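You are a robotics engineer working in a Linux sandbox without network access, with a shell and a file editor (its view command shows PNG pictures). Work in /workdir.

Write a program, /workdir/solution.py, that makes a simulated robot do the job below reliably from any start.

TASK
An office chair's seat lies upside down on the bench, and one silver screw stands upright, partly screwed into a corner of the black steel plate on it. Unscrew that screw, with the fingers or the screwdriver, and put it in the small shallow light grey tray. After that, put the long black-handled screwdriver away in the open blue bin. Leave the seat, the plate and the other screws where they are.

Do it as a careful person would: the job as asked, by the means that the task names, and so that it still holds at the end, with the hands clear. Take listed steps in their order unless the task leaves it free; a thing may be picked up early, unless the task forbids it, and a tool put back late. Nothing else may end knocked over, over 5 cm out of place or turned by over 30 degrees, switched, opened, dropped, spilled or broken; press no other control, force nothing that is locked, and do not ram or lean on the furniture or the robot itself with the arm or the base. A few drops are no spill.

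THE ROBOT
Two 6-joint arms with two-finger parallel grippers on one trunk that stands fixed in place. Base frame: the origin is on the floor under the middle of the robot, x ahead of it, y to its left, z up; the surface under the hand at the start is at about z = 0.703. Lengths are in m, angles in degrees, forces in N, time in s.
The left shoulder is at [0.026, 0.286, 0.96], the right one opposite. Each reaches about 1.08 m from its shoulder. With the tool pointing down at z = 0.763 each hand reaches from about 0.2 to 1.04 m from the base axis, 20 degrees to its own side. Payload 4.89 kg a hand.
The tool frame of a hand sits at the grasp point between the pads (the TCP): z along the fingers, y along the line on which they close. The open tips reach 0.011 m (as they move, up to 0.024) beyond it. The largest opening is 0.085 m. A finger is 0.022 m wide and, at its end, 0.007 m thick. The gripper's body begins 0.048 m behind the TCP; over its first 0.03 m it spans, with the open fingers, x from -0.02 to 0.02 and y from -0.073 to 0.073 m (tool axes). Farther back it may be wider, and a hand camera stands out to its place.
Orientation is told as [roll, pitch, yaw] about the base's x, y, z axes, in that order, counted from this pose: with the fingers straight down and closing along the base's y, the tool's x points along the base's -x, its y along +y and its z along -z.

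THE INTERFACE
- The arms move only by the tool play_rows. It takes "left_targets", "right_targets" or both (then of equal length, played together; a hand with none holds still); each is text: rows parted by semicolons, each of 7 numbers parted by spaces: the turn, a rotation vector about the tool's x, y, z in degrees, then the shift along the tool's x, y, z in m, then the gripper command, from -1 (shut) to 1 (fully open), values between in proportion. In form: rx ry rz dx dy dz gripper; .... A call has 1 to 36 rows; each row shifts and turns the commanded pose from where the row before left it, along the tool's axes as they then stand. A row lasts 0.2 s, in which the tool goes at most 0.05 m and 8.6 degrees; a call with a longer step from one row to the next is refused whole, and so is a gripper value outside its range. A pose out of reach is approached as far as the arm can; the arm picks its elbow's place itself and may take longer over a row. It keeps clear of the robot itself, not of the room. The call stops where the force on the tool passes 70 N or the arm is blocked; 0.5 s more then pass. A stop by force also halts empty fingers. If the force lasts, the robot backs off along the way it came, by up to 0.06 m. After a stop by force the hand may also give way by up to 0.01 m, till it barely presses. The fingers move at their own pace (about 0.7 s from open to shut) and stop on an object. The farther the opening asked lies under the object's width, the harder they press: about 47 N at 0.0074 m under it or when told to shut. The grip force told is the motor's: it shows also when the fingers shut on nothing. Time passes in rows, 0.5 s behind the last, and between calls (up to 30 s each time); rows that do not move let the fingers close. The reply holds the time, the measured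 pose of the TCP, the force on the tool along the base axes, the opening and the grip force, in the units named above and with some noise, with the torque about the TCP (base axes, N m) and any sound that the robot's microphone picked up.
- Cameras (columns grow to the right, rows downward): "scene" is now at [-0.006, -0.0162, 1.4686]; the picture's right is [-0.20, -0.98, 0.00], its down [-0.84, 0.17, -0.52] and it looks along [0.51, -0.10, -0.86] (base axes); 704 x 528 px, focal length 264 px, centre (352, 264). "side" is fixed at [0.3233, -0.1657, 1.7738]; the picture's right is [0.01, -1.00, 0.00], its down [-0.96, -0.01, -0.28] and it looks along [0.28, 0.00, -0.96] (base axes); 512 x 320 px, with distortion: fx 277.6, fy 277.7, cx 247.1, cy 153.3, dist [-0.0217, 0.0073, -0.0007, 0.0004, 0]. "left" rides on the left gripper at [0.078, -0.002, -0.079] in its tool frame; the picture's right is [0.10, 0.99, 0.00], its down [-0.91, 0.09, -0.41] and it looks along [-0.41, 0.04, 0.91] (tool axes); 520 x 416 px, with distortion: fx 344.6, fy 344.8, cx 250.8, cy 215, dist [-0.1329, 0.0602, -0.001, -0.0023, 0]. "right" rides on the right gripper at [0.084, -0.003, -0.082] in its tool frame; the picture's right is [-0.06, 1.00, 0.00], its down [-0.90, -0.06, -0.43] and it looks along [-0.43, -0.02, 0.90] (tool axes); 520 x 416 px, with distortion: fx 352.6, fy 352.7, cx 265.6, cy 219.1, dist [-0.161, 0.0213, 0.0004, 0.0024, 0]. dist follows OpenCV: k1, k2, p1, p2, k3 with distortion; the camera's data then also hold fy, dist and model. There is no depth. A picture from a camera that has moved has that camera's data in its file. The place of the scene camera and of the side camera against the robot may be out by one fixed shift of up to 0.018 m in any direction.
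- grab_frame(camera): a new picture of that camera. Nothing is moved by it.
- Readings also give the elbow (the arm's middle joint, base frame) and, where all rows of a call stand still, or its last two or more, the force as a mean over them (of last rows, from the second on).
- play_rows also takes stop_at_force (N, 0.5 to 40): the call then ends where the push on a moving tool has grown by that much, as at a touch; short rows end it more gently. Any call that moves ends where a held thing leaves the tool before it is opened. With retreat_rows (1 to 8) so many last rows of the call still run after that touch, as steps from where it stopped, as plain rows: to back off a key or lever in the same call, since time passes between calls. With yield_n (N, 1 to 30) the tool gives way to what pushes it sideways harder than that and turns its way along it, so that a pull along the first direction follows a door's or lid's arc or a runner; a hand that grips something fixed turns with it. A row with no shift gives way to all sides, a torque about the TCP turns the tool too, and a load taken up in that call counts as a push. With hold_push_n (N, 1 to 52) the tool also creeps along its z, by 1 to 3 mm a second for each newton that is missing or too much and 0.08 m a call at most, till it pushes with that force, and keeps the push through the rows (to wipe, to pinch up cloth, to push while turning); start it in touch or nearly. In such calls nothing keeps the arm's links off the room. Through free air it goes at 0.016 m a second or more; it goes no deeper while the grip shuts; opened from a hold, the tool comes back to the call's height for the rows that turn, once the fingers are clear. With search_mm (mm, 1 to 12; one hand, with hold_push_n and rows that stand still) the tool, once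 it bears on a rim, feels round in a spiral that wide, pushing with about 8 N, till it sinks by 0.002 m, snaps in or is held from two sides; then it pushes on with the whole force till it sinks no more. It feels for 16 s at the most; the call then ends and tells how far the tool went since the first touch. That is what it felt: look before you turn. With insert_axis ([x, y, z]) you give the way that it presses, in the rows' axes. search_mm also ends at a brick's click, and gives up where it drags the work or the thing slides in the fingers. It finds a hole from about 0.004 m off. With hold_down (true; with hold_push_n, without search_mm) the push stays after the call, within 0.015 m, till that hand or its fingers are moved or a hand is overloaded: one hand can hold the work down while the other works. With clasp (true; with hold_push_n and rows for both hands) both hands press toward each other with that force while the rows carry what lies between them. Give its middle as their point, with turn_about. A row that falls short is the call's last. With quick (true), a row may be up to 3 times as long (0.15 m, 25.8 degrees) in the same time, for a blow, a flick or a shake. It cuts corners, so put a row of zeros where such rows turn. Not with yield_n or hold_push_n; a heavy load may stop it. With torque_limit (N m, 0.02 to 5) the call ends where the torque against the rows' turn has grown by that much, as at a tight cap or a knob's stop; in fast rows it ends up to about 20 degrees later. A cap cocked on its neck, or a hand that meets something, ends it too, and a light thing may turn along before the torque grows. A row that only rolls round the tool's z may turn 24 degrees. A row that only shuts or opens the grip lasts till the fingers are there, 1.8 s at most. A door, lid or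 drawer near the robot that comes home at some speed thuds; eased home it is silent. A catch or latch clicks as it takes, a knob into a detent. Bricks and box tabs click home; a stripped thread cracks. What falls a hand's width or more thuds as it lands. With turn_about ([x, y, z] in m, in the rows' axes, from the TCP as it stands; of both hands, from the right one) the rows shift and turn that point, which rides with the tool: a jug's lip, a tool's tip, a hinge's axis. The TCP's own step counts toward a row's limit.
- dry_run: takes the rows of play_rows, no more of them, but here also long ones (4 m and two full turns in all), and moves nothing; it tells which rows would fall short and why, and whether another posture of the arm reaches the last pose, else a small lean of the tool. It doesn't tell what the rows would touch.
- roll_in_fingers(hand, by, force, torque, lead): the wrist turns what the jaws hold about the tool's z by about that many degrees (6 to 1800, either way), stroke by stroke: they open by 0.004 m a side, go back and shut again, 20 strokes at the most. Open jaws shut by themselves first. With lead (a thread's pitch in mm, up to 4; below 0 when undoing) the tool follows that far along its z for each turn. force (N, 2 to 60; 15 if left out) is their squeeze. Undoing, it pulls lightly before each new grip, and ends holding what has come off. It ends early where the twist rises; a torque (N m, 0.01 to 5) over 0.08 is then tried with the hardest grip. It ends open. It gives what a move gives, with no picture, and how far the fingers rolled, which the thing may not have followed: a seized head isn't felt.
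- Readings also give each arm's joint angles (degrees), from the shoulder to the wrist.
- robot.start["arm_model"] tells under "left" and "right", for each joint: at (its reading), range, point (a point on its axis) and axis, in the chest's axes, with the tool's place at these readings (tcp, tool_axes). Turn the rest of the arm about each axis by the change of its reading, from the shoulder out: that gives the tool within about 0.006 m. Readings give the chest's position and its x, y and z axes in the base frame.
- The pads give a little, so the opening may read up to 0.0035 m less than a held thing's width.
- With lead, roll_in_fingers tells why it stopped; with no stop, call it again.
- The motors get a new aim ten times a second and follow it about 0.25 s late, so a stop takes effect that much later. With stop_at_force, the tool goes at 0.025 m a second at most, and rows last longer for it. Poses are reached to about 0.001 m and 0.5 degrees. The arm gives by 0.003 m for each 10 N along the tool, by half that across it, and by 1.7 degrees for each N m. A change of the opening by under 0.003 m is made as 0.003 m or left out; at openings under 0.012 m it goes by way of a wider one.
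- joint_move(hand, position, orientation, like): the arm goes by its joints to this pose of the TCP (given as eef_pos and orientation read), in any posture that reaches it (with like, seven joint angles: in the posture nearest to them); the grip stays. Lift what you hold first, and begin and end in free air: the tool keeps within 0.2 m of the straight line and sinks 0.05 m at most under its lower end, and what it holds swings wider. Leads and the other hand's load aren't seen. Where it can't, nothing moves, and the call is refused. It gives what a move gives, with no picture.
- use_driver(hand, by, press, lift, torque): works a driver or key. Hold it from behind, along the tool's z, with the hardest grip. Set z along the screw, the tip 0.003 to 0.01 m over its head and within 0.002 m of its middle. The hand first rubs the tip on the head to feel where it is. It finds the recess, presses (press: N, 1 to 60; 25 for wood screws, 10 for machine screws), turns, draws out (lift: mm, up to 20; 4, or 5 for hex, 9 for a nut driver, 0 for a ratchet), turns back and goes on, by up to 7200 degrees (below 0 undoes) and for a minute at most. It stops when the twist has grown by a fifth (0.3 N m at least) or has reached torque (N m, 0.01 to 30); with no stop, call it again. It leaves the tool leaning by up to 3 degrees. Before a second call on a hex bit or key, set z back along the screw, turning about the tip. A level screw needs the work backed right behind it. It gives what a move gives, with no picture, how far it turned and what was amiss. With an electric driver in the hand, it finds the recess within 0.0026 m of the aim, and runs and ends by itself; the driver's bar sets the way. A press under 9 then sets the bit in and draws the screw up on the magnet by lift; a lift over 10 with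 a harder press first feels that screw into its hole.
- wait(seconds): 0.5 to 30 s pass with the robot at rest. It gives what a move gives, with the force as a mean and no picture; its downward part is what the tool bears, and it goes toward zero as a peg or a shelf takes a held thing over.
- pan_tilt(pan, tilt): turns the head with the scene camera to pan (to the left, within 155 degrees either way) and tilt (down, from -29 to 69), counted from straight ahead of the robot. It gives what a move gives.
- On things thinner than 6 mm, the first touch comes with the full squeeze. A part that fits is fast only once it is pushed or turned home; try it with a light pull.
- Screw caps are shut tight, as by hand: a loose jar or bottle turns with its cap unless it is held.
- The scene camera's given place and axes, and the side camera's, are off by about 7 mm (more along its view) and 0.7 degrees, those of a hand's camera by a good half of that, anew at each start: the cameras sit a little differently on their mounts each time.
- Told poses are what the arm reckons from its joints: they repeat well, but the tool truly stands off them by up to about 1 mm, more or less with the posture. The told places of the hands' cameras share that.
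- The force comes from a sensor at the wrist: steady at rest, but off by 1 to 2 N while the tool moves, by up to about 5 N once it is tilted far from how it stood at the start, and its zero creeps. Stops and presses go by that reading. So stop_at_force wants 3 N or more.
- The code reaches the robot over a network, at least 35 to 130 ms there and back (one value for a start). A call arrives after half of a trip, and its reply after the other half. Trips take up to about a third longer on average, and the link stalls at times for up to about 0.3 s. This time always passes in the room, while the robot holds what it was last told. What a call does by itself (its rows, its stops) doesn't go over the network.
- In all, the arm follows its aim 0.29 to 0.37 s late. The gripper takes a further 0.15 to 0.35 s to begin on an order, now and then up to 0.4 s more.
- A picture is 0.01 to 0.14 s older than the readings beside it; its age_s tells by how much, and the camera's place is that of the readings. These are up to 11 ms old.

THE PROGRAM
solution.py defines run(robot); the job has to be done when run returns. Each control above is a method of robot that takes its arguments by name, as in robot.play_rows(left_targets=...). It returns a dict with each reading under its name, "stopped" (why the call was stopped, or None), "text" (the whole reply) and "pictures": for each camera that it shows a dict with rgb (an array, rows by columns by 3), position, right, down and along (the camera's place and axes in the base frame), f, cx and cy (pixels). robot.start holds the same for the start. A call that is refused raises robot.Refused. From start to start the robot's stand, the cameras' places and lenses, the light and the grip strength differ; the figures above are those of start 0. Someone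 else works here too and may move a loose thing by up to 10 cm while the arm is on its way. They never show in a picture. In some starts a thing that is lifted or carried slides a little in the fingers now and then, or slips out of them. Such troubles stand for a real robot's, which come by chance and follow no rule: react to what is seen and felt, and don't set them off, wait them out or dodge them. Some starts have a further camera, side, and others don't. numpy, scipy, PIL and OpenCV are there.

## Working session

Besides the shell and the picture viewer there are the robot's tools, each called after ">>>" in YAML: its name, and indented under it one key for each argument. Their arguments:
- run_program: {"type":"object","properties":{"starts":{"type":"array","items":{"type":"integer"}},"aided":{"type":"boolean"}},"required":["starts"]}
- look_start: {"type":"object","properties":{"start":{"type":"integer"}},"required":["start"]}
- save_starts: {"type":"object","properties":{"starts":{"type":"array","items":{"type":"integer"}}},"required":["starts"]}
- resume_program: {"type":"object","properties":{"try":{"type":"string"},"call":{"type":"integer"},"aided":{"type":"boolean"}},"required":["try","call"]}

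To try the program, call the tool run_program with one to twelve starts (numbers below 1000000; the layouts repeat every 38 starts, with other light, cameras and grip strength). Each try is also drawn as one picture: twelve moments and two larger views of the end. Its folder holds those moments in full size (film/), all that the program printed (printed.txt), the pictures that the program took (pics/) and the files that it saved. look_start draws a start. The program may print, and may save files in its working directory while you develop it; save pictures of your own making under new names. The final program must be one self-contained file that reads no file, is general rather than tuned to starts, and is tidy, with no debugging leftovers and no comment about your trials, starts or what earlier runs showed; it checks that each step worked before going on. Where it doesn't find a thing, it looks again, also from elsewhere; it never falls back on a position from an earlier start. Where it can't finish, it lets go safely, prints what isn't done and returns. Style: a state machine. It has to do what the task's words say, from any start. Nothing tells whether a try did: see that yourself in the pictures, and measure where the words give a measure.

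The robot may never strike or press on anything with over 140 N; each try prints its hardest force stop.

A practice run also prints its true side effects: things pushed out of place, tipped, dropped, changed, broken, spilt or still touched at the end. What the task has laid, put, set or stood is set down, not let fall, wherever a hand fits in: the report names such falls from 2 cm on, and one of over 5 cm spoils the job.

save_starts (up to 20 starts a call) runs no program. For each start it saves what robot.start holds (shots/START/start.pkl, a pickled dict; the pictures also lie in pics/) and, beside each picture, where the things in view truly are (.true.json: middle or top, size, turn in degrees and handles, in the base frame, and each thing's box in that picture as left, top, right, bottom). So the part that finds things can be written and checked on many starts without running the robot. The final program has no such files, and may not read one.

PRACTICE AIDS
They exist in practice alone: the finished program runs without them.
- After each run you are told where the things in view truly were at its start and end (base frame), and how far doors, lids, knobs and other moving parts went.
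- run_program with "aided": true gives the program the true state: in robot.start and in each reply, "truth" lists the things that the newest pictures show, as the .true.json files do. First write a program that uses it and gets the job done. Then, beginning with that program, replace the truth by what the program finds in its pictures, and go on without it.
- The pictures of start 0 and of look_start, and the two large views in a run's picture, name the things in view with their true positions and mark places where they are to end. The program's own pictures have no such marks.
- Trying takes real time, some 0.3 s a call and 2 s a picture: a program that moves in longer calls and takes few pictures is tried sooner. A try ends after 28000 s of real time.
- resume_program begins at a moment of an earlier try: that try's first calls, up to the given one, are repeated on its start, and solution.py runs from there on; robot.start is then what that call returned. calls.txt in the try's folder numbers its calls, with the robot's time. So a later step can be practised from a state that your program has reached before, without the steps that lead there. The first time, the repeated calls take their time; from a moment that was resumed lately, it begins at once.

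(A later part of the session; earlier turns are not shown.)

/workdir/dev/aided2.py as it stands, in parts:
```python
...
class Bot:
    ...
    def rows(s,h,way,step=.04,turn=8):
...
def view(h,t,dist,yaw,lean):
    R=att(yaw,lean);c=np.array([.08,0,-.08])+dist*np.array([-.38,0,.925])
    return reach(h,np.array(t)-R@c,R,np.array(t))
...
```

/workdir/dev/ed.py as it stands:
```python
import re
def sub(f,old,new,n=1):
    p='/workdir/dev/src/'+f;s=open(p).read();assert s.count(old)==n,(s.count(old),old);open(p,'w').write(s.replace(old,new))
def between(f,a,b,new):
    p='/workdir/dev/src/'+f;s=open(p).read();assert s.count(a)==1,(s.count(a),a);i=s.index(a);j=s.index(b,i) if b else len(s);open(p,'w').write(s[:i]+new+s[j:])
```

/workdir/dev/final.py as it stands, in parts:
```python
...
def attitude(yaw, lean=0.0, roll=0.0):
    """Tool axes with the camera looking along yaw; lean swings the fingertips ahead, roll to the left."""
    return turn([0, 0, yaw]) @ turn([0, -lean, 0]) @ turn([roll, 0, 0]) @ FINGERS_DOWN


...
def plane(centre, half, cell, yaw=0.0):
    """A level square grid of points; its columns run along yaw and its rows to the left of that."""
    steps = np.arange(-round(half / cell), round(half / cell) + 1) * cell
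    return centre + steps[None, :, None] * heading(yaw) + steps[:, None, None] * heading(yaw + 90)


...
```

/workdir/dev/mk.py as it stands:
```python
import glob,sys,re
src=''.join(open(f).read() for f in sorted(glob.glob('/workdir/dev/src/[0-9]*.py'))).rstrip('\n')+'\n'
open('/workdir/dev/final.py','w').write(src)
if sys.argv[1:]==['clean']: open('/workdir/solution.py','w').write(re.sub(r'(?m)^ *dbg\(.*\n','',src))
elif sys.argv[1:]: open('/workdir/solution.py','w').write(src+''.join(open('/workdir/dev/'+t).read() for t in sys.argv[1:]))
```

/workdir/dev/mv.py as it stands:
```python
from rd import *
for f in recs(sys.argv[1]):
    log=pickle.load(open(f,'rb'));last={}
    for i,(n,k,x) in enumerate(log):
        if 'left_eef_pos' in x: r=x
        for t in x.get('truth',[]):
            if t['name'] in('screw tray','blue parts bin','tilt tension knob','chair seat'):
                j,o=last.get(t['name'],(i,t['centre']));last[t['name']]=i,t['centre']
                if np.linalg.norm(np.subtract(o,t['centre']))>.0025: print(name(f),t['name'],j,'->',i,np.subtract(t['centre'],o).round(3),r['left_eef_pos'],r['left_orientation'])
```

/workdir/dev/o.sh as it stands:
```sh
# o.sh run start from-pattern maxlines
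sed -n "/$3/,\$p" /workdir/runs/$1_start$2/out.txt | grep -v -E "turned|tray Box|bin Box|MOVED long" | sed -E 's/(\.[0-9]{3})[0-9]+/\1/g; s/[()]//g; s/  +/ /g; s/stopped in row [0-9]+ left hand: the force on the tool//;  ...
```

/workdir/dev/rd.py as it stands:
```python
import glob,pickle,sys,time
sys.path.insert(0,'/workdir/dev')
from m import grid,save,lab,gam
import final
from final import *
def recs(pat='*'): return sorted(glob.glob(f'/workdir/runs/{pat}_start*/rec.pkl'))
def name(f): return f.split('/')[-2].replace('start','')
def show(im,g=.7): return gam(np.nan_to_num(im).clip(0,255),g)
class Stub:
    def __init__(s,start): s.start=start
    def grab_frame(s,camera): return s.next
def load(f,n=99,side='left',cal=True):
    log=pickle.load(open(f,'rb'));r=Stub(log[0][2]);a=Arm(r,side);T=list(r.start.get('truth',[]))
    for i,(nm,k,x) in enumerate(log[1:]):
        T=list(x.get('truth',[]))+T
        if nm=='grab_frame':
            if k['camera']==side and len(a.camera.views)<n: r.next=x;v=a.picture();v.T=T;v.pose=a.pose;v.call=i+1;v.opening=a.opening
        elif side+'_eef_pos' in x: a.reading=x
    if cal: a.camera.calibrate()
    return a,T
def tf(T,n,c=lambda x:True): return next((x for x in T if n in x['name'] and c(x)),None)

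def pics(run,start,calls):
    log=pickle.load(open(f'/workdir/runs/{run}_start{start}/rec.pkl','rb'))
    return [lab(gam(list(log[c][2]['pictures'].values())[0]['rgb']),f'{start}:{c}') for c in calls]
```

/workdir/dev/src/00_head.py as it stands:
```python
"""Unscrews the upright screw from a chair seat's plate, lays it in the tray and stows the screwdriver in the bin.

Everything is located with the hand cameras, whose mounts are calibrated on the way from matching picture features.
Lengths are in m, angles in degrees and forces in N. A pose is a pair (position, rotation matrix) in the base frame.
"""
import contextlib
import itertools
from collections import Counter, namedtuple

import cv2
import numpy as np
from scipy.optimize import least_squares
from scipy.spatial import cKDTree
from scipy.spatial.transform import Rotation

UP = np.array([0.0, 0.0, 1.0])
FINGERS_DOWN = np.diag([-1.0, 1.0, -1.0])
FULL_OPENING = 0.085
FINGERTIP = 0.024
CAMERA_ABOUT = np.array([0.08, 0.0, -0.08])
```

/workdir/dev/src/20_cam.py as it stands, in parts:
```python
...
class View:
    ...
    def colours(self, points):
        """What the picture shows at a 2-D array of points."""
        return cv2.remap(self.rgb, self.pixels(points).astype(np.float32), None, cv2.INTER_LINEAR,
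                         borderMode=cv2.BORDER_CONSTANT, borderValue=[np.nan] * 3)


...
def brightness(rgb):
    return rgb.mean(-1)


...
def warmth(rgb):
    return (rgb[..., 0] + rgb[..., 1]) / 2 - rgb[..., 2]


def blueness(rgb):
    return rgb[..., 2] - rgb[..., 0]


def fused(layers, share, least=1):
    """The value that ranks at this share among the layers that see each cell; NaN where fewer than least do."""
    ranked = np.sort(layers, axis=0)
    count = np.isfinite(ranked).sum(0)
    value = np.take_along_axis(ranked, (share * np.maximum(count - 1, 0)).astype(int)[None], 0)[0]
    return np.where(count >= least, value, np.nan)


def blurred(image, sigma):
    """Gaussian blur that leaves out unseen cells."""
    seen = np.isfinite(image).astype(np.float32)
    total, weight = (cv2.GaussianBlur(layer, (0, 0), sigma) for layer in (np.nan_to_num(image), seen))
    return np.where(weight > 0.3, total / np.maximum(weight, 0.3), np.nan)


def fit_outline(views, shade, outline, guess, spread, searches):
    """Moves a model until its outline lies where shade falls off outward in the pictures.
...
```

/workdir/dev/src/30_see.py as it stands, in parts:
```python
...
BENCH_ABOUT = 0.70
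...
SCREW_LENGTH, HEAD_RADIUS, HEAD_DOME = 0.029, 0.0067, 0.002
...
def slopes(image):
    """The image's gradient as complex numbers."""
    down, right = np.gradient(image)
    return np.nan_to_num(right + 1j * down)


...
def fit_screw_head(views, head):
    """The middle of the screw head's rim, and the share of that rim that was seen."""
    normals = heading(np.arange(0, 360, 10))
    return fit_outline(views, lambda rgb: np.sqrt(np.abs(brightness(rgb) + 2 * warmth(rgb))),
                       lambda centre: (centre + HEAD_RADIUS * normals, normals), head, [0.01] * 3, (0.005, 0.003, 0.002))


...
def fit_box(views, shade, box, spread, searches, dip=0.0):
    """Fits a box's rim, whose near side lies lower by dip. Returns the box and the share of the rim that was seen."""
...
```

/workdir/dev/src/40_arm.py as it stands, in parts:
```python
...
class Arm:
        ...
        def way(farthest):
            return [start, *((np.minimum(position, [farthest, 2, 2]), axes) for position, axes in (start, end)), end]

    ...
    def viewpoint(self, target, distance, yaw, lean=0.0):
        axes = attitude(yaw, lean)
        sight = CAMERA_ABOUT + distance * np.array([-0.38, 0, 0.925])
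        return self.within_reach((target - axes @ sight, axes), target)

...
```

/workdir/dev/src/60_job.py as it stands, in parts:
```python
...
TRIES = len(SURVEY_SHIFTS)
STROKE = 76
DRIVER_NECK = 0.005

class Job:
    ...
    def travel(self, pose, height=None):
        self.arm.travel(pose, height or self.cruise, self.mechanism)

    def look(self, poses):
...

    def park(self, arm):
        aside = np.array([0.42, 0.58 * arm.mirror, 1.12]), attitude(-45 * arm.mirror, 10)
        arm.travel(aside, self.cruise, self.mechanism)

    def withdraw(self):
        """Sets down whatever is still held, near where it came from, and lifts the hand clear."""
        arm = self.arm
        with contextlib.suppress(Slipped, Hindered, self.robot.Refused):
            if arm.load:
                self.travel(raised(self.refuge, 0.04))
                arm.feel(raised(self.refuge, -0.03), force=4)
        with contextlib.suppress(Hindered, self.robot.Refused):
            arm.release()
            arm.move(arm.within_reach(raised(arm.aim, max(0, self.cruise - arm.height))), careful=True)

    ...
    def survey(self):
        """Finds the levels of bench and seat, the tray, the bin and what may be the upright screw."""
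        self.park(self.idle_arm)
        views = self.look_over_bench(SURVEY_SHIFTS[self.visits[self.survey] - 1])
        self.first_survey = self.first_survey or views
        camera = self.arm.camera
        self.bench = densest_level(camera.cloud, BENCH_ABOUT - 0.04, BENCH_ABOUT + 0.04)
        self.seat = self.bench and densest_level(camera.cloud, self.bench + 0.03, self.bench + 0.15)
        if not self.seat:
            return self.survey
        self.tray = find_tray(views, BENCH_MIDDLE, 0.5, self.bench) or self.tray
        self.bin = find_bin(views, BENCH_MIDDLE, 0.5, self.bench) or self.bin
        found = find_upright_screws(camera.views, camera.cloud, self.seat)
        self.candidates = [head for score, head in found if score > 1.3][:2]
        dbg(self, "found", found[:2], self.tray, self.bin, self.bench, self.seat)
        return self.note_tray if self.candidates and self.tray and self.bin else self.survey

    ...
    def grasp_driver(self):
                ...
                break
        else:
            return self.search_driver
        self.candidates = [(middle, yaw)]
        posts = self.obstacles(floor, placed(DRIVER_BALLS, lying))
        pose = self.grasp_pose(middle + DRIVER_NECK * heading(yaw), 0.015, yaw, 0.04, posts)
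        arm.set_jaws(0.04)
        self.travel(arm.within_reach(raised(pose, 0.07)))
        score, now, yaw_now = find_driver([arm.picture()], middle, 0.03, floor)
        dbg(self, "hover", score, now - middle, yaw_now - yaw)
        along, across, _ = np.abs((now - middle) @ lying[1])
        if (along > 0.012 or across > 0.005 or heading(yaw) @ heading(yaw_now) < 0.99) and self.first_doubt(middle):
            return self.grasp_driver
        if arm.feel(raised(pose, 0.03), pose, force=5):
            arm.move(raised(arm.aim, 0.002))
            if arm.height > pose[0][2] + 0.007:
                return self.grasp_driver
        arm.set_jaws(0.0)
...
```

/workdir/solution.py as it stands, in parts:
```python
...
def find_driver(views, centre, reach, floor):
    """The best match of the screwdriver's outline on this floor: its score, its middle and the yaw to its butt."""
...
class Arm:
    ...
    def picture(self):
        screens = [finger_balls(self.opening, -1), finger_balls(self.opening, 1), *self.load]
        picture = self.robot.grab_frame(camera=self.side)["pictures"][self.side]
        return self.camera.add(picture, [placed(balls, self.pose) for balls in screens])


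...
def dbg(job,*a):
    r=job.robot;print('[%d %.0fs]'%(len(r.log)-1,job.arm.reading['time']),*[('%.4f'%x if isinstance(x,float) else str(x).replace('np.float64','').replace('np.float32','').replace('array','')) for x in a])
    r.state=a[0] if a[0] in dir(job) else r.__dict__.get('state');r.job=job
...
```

```bash
cd /workdir && dev/o.sh 017 168 'INJECT stow' 50 120;dev/o.sh 017 176 'INJECT stow' 30 120; dev/o.sh 017 170 'INJECT stow' 22 170; dev/o.sh 017 180 'INJECT stow' 16 170; cd dev; python mv.py 017
```

```text
INJECT stow_driver 6 17
HEARD ['heard: thud, thud, thud'] 242.2
[125] SLIPPED
[125] check_driver
[132] in bin 0.000
[132] measure_bin
[138] search_driver
[154] search [0.273, [1.029, 0.340, 0.790], 34.5, 0.233, [ 0.747, -0.045, 0.716], -63.5, 0.229, [ 0.748, -0.046, 0.716],
[154] grasp_driver
[158] driver 0.300 [0.938 0.349 0.790] 33.500
[167] driver 0.257 [ 0.746 -0.041 0.716] -62.500
[176] driver 0.235 [ 0.754 -0.034 0.716] 107.500
[184] driver 0.201 [0.536 0.025 0.716] 4.500
[184] search_driver
[200] search [0.247, [1.012, 0.302, 0.790], -180.0, 0.232, [ 0.746, -0.043, 0.716], -62.0, 0.232, [ 0.746, -0.043 , 0.71
[200] grasp_driver
[202] driver 0.343 [0.979 0.351 0.790] -124.500
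[211] driver 0.259 [ 0.744 -0.043 0.716] -63.500
[220] driver 0.270 [ 0.746 -0.041 0.716] -61.500
[229] driver 0.190 [0.388 0.014 0.716] -167.000
[229] search_driver
[245] search [0.223, [1.004, 0.402, 0.790], 48.0, 0.216, [0.624 , 0.247, 0.716], -55.0, 0.209, [ 0.745, -0.047 , 0.716],
[245] grasp_driver
[249] driver 0.254 [1.011 0.282 0.790] 115.000
[258] driver 0.439 [0.602 0.224 0.716] -129.500
[262] hover 0.467 [-0.002 0.002 0. ] -5.000
 stop 263   c 5
[265] grip 0.019 [ 0.000 -0.000 0.006 ] [0.0, 0.1, 50.6]
[266] stow_driver
[269] hover [ 0.000 0.000 -0. ] 0.116 0.818
 stop 270   c 4
[271] first touch 0.068
 stop 272   14
[273] second touch -0.001
[275] check_driver
[282] in bin 0.002
The job is done.

INJECT stow_driver 8 17
HEARD ['heard: thud, thud'] 229.2
MOVED blue parts bin [0.468, -0.119, 0.752] [0.461, -0.12, 0.752] 229.2 [0.462, -0.105, 0.953] 125
[125] SLIPPED
[125] check_driver
[132] in bin 0.000
[132] measure_bin
[138] search_driver
[154] search [0.428, [ 0.686, -0.048, 0.706], -103.5, 0.426, [ 0.686, -0.048, 0.706], -103.5, 0.230, [ 1.089, -0.075, 0.
[154] grasp_driver
[163] driver 0.414 [ 0.682 -0.050 0.706] -108.500
[167] hover 0.465 [-0.003 -0.013 0. ] 2.000
[167] grasp_driver
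[177] driver 0.403 [ 0.682 -0.052 0.706] -106.500
[181] hover 0.480 [-0.000 0.001 0. ] -0.500
[183] grip 0.019 [ 0.000 -0.000 0.000] [0.3, 0.2, 73.8]
[184] stow_driver
[187] hover [ 0.000 0.000 -0. ] 0.055 1.000
 stop 188   4
[189] first touch -0.001
[191] check_driver
[198] in bin 0.003
The job is done.

INJECT stow_driver 5 16
HEARD ['heard: thud, thud'] 232.6
[125] SLIPPED
[125] check_driver
[132] in bin 0.000
[132] measure_bin
[138] search_driver
[154] search [0.306, [0.956, 0.225 , 0.795], 26.0, 0.218, [ 0.712, -0.066, 0.72 ], -74.0, 0.217, [ 0.712, -0.065, 0.72 ], -74.0, 0.178, [0.252, 0.180, 0.72 ], -87.0]
[154] grasp_driver
[160] driver 0.221 [1.013 0.117 0.795] -65.000
[169] driver 0.268 [ 0.711 -0.063 0.72 ] -74.000
[178] driver 0.267 [ 0.711 -0.062 0.72 ] -75.000
[187] driver 0.195 [0.339 0.081 0.72 ] -99.000
[187] search_driver
[203] search [0.291, [0.960, 0.234, 0.795], 26.5, 0.225, [ 0.712 , -0.063, 0.72 ], -69.5, 0.224, [ 0.711, -0.063, 0.72 ], -69.5, 0.186, [0.253, 0.121, 0.72 ], 81.0]
[203] grasp_driver
[209] driver 0.221 [1.001 0.142 0.795] -64.500
[218] driver 0.273 [ 0.710 -0.064 0.72 ] -74.000
[227] driver 0.275 [ 0.710 -0.063 0.72 ] -73.500
[236] driver 0.186 [0.163 0.146 0.72 ] -85.000
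[236] search_driver
[252] search [0.227, [ 0.711, -0.066, 0.72 ], -70.0, 0.226, [ 0.712, -0.066, 0.72 ], -70.0, 0.189, [0.964, 0.239, 0.795], 28.5, 0.186, [ 0.512, -0.098, 0.72 ], -106.0]

INJECT stow_driver 7 17
HEARD ['heard: thud'] 242.0
[125] SLIPPED
[125] check_driver
[132] in bin 0.000
[132] measure_bin
[138] search_driver
[154] search [0.292, [1.056, 0.3 , 0.792], 26.5, 0.183, [ 0.752, -0.063, 0.716], 17.0, 0.183, [ 0.752 , -0.063, 0.716], 17.0, 0.182, [ 0.285, -0.163, 0.716], 86.0]
[154] grasp_driver
[158] driver 0.235 [1.164 0.42 0.792] -62.000
[167] driver 0.266 [ 0.737 -0.065 0.716] -74.000
[176] driver 0.247 [ 0.737 -0.066 0.716] -73.500
[185] driver 0.224 [ 0.263 -0.066 0.716] 97.500
[185] search_driver
[201] search [0.296, [0.979, 0.250, 0.792], 28.0, 0.211, [0.276, 0.071, 0.716], -83.0, 0.197, [ 0.739, -0.067, 0.716], -69.0, 0.197, [ 0.739, -0.067, 0.716], -69.0]
[201] grasp_driver

017_176 blue parts bin 124 -> 125 [-0.007 -0.001  0.   ] [0.4629, -0.105, 0.9534] [-0.2, -17.5, 8.7]
```

View /workdir/runs/017_start170/film.png

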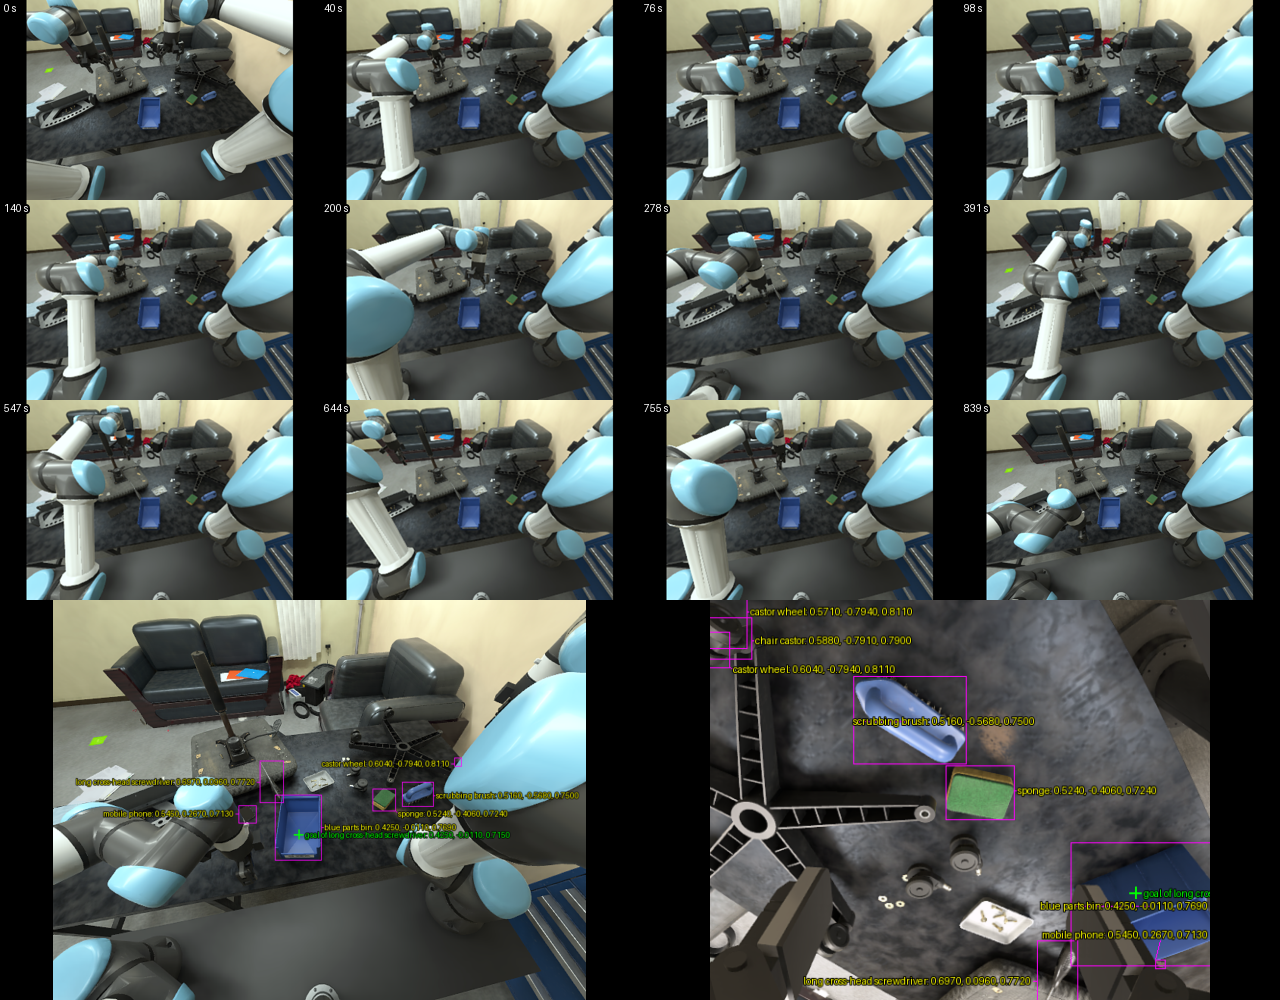

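```bash
cd /workdir/dev && cat > e.py <<'E'
from ed import *
sub('60_job.py','''        score, now, yaw_now = find_driver([arm.picture()], middle, 0.03, floor)
        dbg(self, "hover", score, now - middle, yaw_now - yaw)''','''        _, now, yaw_now = find_driver([arm.picture()], middle, 0.03, floor)
        dbg(self, "hover", _, now - middle, yaw_now - yaw)''')
E
python e.py; python mk.py clean; cat > lint.py <<'E'
import ast,collections
s=open('/workdir/solution.py').read();t=ast.parse(s)
for i,l in enumerate(s.split('\n'),1):
    if len(l)>120: print(i,len(l),l.strip()[:140])
names=collections.Counter(n.id for n in ast.walk(t) if isinstance(n,ast.Name) and isinstance(n.ctx,ast.Load))
attrs=collections.Counter(n.attr for n in ast.walk(t) if isinstance(n,ast.Attribute) and isinstance(n.ctx,ast.Load))
for n in ast.walk(t):
    if isinstance(n,(ast.FunctionDef,ast.ClassDef)) and not names[n.name] and not attrs[n.name] and not n.name.startswith('__'): print('unused def',n.name)
    if isinstance(n,ast.Attribute) and isinstance(n.ctx,ast.Store) and not attrs[n.attr]: print('unused attr',n.attr)
    if isinstance(n,ast.FunctionDef):
        L={x.id for x in ast.walk(n) if isinstance(x,ast.Name) and isinstance(x.ctx,ast.Load)}
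        S={x.id for x in ast.walk(n) if isinstance(x,ast.Name) and isinstance(x.ctx,ast.Store)}|{a.arg for a in n.args.args}
        if S-L-{'_'}: print('unused var',n.name,S-L-{'_'})
for n in t.body:
    if isinstance(n,ast.Assign):
        for x in ast.walk(n):
            if isinstance(x,ast.Name) and isinstance(x.ctx,ast.Store) and not names[x.id]: print('unused const',x.id)
print(len(s.split('\n')),'lines; dbg' , s.count('dbg'))
E
python lint.py; grep -n "mirror" /workdir/solution.py
```

```text
174 121 return (baseline * normal).sum(1) / sine, origins[:, 0] + distance[:, None] * rays[:, 0], sine * (distance > 0.1)
311 123 score = (np.log((disc + 10) / (ring.max(0) / 2 + ring.mean(0) / 2 + 10)) + np.clip(warm / (disc + 20), -1, 0.1) * 3
334 125 edges = slopes(blurred(np.sqrt(fused([brightness(view.colours(plane(foot, 0.07, 0.001))) for view in views], 0.5)), 1.5))
343 121 lambda centre: (centre + HEAD_RADIUS * normals, normals), head, [0.01] * 3, (0.005, 0.003, 0.002))
573 121 self.reading = self.robot.play_rows(**{self.side + "_targets": "; ".join(rows[first:first + 36])}, **options)
784 123 """A view of the target for each yaw that keeps the hand, and if it can the line of sight, clear of tall things."""
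977 121 now, seen = fit_box([arm.picture()], whiteness, self.tray, (0.02, 0.02, 0.002, 10, 0.001, 0.001), (0.012, 0.005))
1060 122 """Confirms a candidate from close by and takes it by its neck, where the hand stays narrow enough for the bin."""
1143 lines; dbg 0
524:        self.mirror = 1 if side == "left" else -1
525:        self.base = np.array([0.06, 0.42 * self.mirror, 0.96])
549:        offset = -0.134 * self.mirror
706:# Where the left camera looks to survey the bench (x, y, distance, yaw, lean); the right one mirrors it.
769:        mirror = self.arm.mirror
770:        return self.look(self.arm.viewpoint(np.array([x, mirror * (y + sideways), BENCH_ABOUT + 0.06]),
771:                                            distance, mirror * yaw, lean) for x, y, distance, yaw, lean in SURVEY)
817:                views = self.look([self.arm.viewpoint(self.tray.top, distance, yaw * self.arm.mirror)])
839:        aside = np.array([0.42, 0.58 * arm.mirror, 1.12]), attitude(-45 * arm.mirror, 10)
```

```bash
cd /workdir/dev && cat > e.py <<'E'
from ed import *
sub('20_cam.py','''        return (baseline * normal).sum(1) / sine, origins[:, 0] + distance[:, None] * rays[:, 0], sine * (distance > 0.1)
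''','''        points = origins[:, 0] + distance[:, None] * rays[:, 0]
        return (baseline * normal).sum(1) / sine, points, sine * (distance > 0.1)
''')
f='30_see.py'
sub(f,'''        score = (np.log((disc + 10) / (ring.max(0) / 2 + ring.mean(0) / 2 + 10)) + np.clip(warm / (disc + 20), -1, 0.1) * 3
''','''        score = (np.log((disc + 10) / (ring.max(0) / 2 + ring.mean(0) / 2 + 10))
                 + 3 * np.clip(warm / (disc + 20), -1, 0.1)
''')
sub(f,'''    edges = slopes(blurred(np.sqrt(fused([brightness(view.colours(plane(foot, 0.07, 0.001))) for view in views], 0.5)), 1.5))
''','''    corner = fused([brightness(view.colours(plane(foot, 0.07, 0.001))) for view in views], 0.5)
    edges = slopes(blurred(np.sqrt(corner), 1.5))
''')
sub(f,'''    return fit_outline(views, lambda rgb: np.sqrt(np.abs(brightness(rgb) + 2 * warmth(rgb))),
                       lambda centre: (centre + HEAD_RADIUS * normals, normals), head, [0.01] * 3, (0.005, 0.003, 0.002))
''','''    return fit_outline(views, silveriness, lambda centre: (centre + HEAD_RADIUS * normals, normals),
                       head, [0.01] * 3, (0.005, 0.003, 0.002))
''')
sub('20_cam.py','''def blueness(rgb):''','''def silveriness(rgb):
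    return np.sqrt(np.abs(brightness(rgb) + 2 * warmth(rgb)))


def blueness(rgb):''')
sub('40_arm.py','''            self.reading = self.robot.play_rows(**{self.side + "_targets": "; ".join(rows[first:first + 36])}, **options)
''','''            targets = {self.side + "_targets": "; ".join(rows[first:first + 36])}
            self.reading = self.robot.play_rows(**targets, **options)
''')
f='60_job.py'
sub(f,'"""A view of the target for each yaw that keeps the hand, and if it can the line of sight, clear of tall things."""','"""For each yaw a view that keeps the hand, and if it can the line of sight, clear of tall things."""')
sub(f,'''        now, seen = fit_box([arm.picture()], whiteness, self.tray, (0.02, 0.02, 0.002, 10, 0.001, 0.001), (0.012, 0.005))
''','''        now, seen = fit_box([arm.picture()], whiteness, self.tray,
                            (0.02, 0.02, 0.002, 10, 0.001, 0.001), (0.012, 0.005))
''')
sub(f,'"""Confirms a candidate from close by and takes it by its neck, where the hand stays narrow enough for the bin."""','"""Confirms a candidate from close by and takes it by its thin neck, so that the hand fits into the bin."""')
sub(f,'''# Where the left camera looks to survey the bench (x, y, distance, yaw, lean); the right one mirrors it.
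SURVEY = ((0.86, 0.30, 0.48, -15, 10), (0.88, 0.12, 0.48, 15, 10), (0.89, 0.22, 0.44, 35, 8), (0.86, 0.16, 0.44, 65, 5),
          (0.80, -0.05, 0.46, 30, 0), (0.70, -0.20, 0.50, -25, 0), (0.55, -0.10, 0.52, 20, -10),
          (0.52, 0.08, 0.52, -30, -10))
''','''# Overlapping views that cover the bench within the working arm's reach: (x, y, distance, yaw, lean).
SURVEY = ((0.86, 0.30, 0.48, -15, 10), (0.88, 0.12, 0.48, 15, 10), (0.89, 0.22, 0.44, 35, 8),
          (0.86, 0.16, 0.44, 65, 5), (0.80, -0.05, 0.46, 30, 0), (0.70, -0.20, 0.50, -25, 0),
          (0.55, -0.10, 0.52, 20, -10), (0.52, 0.08, 0.52, -30, -10))
''')
sub(f,'''        mirror = self.arm.mirror
        return self.look(self.arm.viewpoint(np.array([x, mirror * (y + sideways), BENCH_ABOUT + 0.06]),
                                            distance, mirror * yaw, lean) for x, y, distance, yaw, lean in SURVEY)
''','''        return self.look(self.arm.viewpoint(np.array([x, y + sideways, BENCH_ABOUT + 0.06]), *stance)
                         for x, y, *stance in SURVEY)
''')
sub(f,'distance, yaw * self.arm.mirror)','distance, yaw)')
between(f,'    def park(self, arm):','    def withdraw','')
sub(f,'''        self.park(self.idle_arm)
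''','''        self.idle_arm.travel(PARKED, self.cruise, self.mechanism)
''')
sub(f,'''STROKE = 76
''','''PARKED = np.array([0.42, -0.58, 1.12]), attitude(45, 10)
STROKE = 76
''')
sub('00_head.py','''Everything is located with the hand cameras, whose mounts are calibrated on the way from matching picture features.
''','''The left arm does the work. Everything is located with its hand camera, whose mount is calibrated on the way.
''')
E
python e.py; python mk.py clean; python lint.py; python mk.py rec.py
```

```text
1148 lines; dbg 0
```

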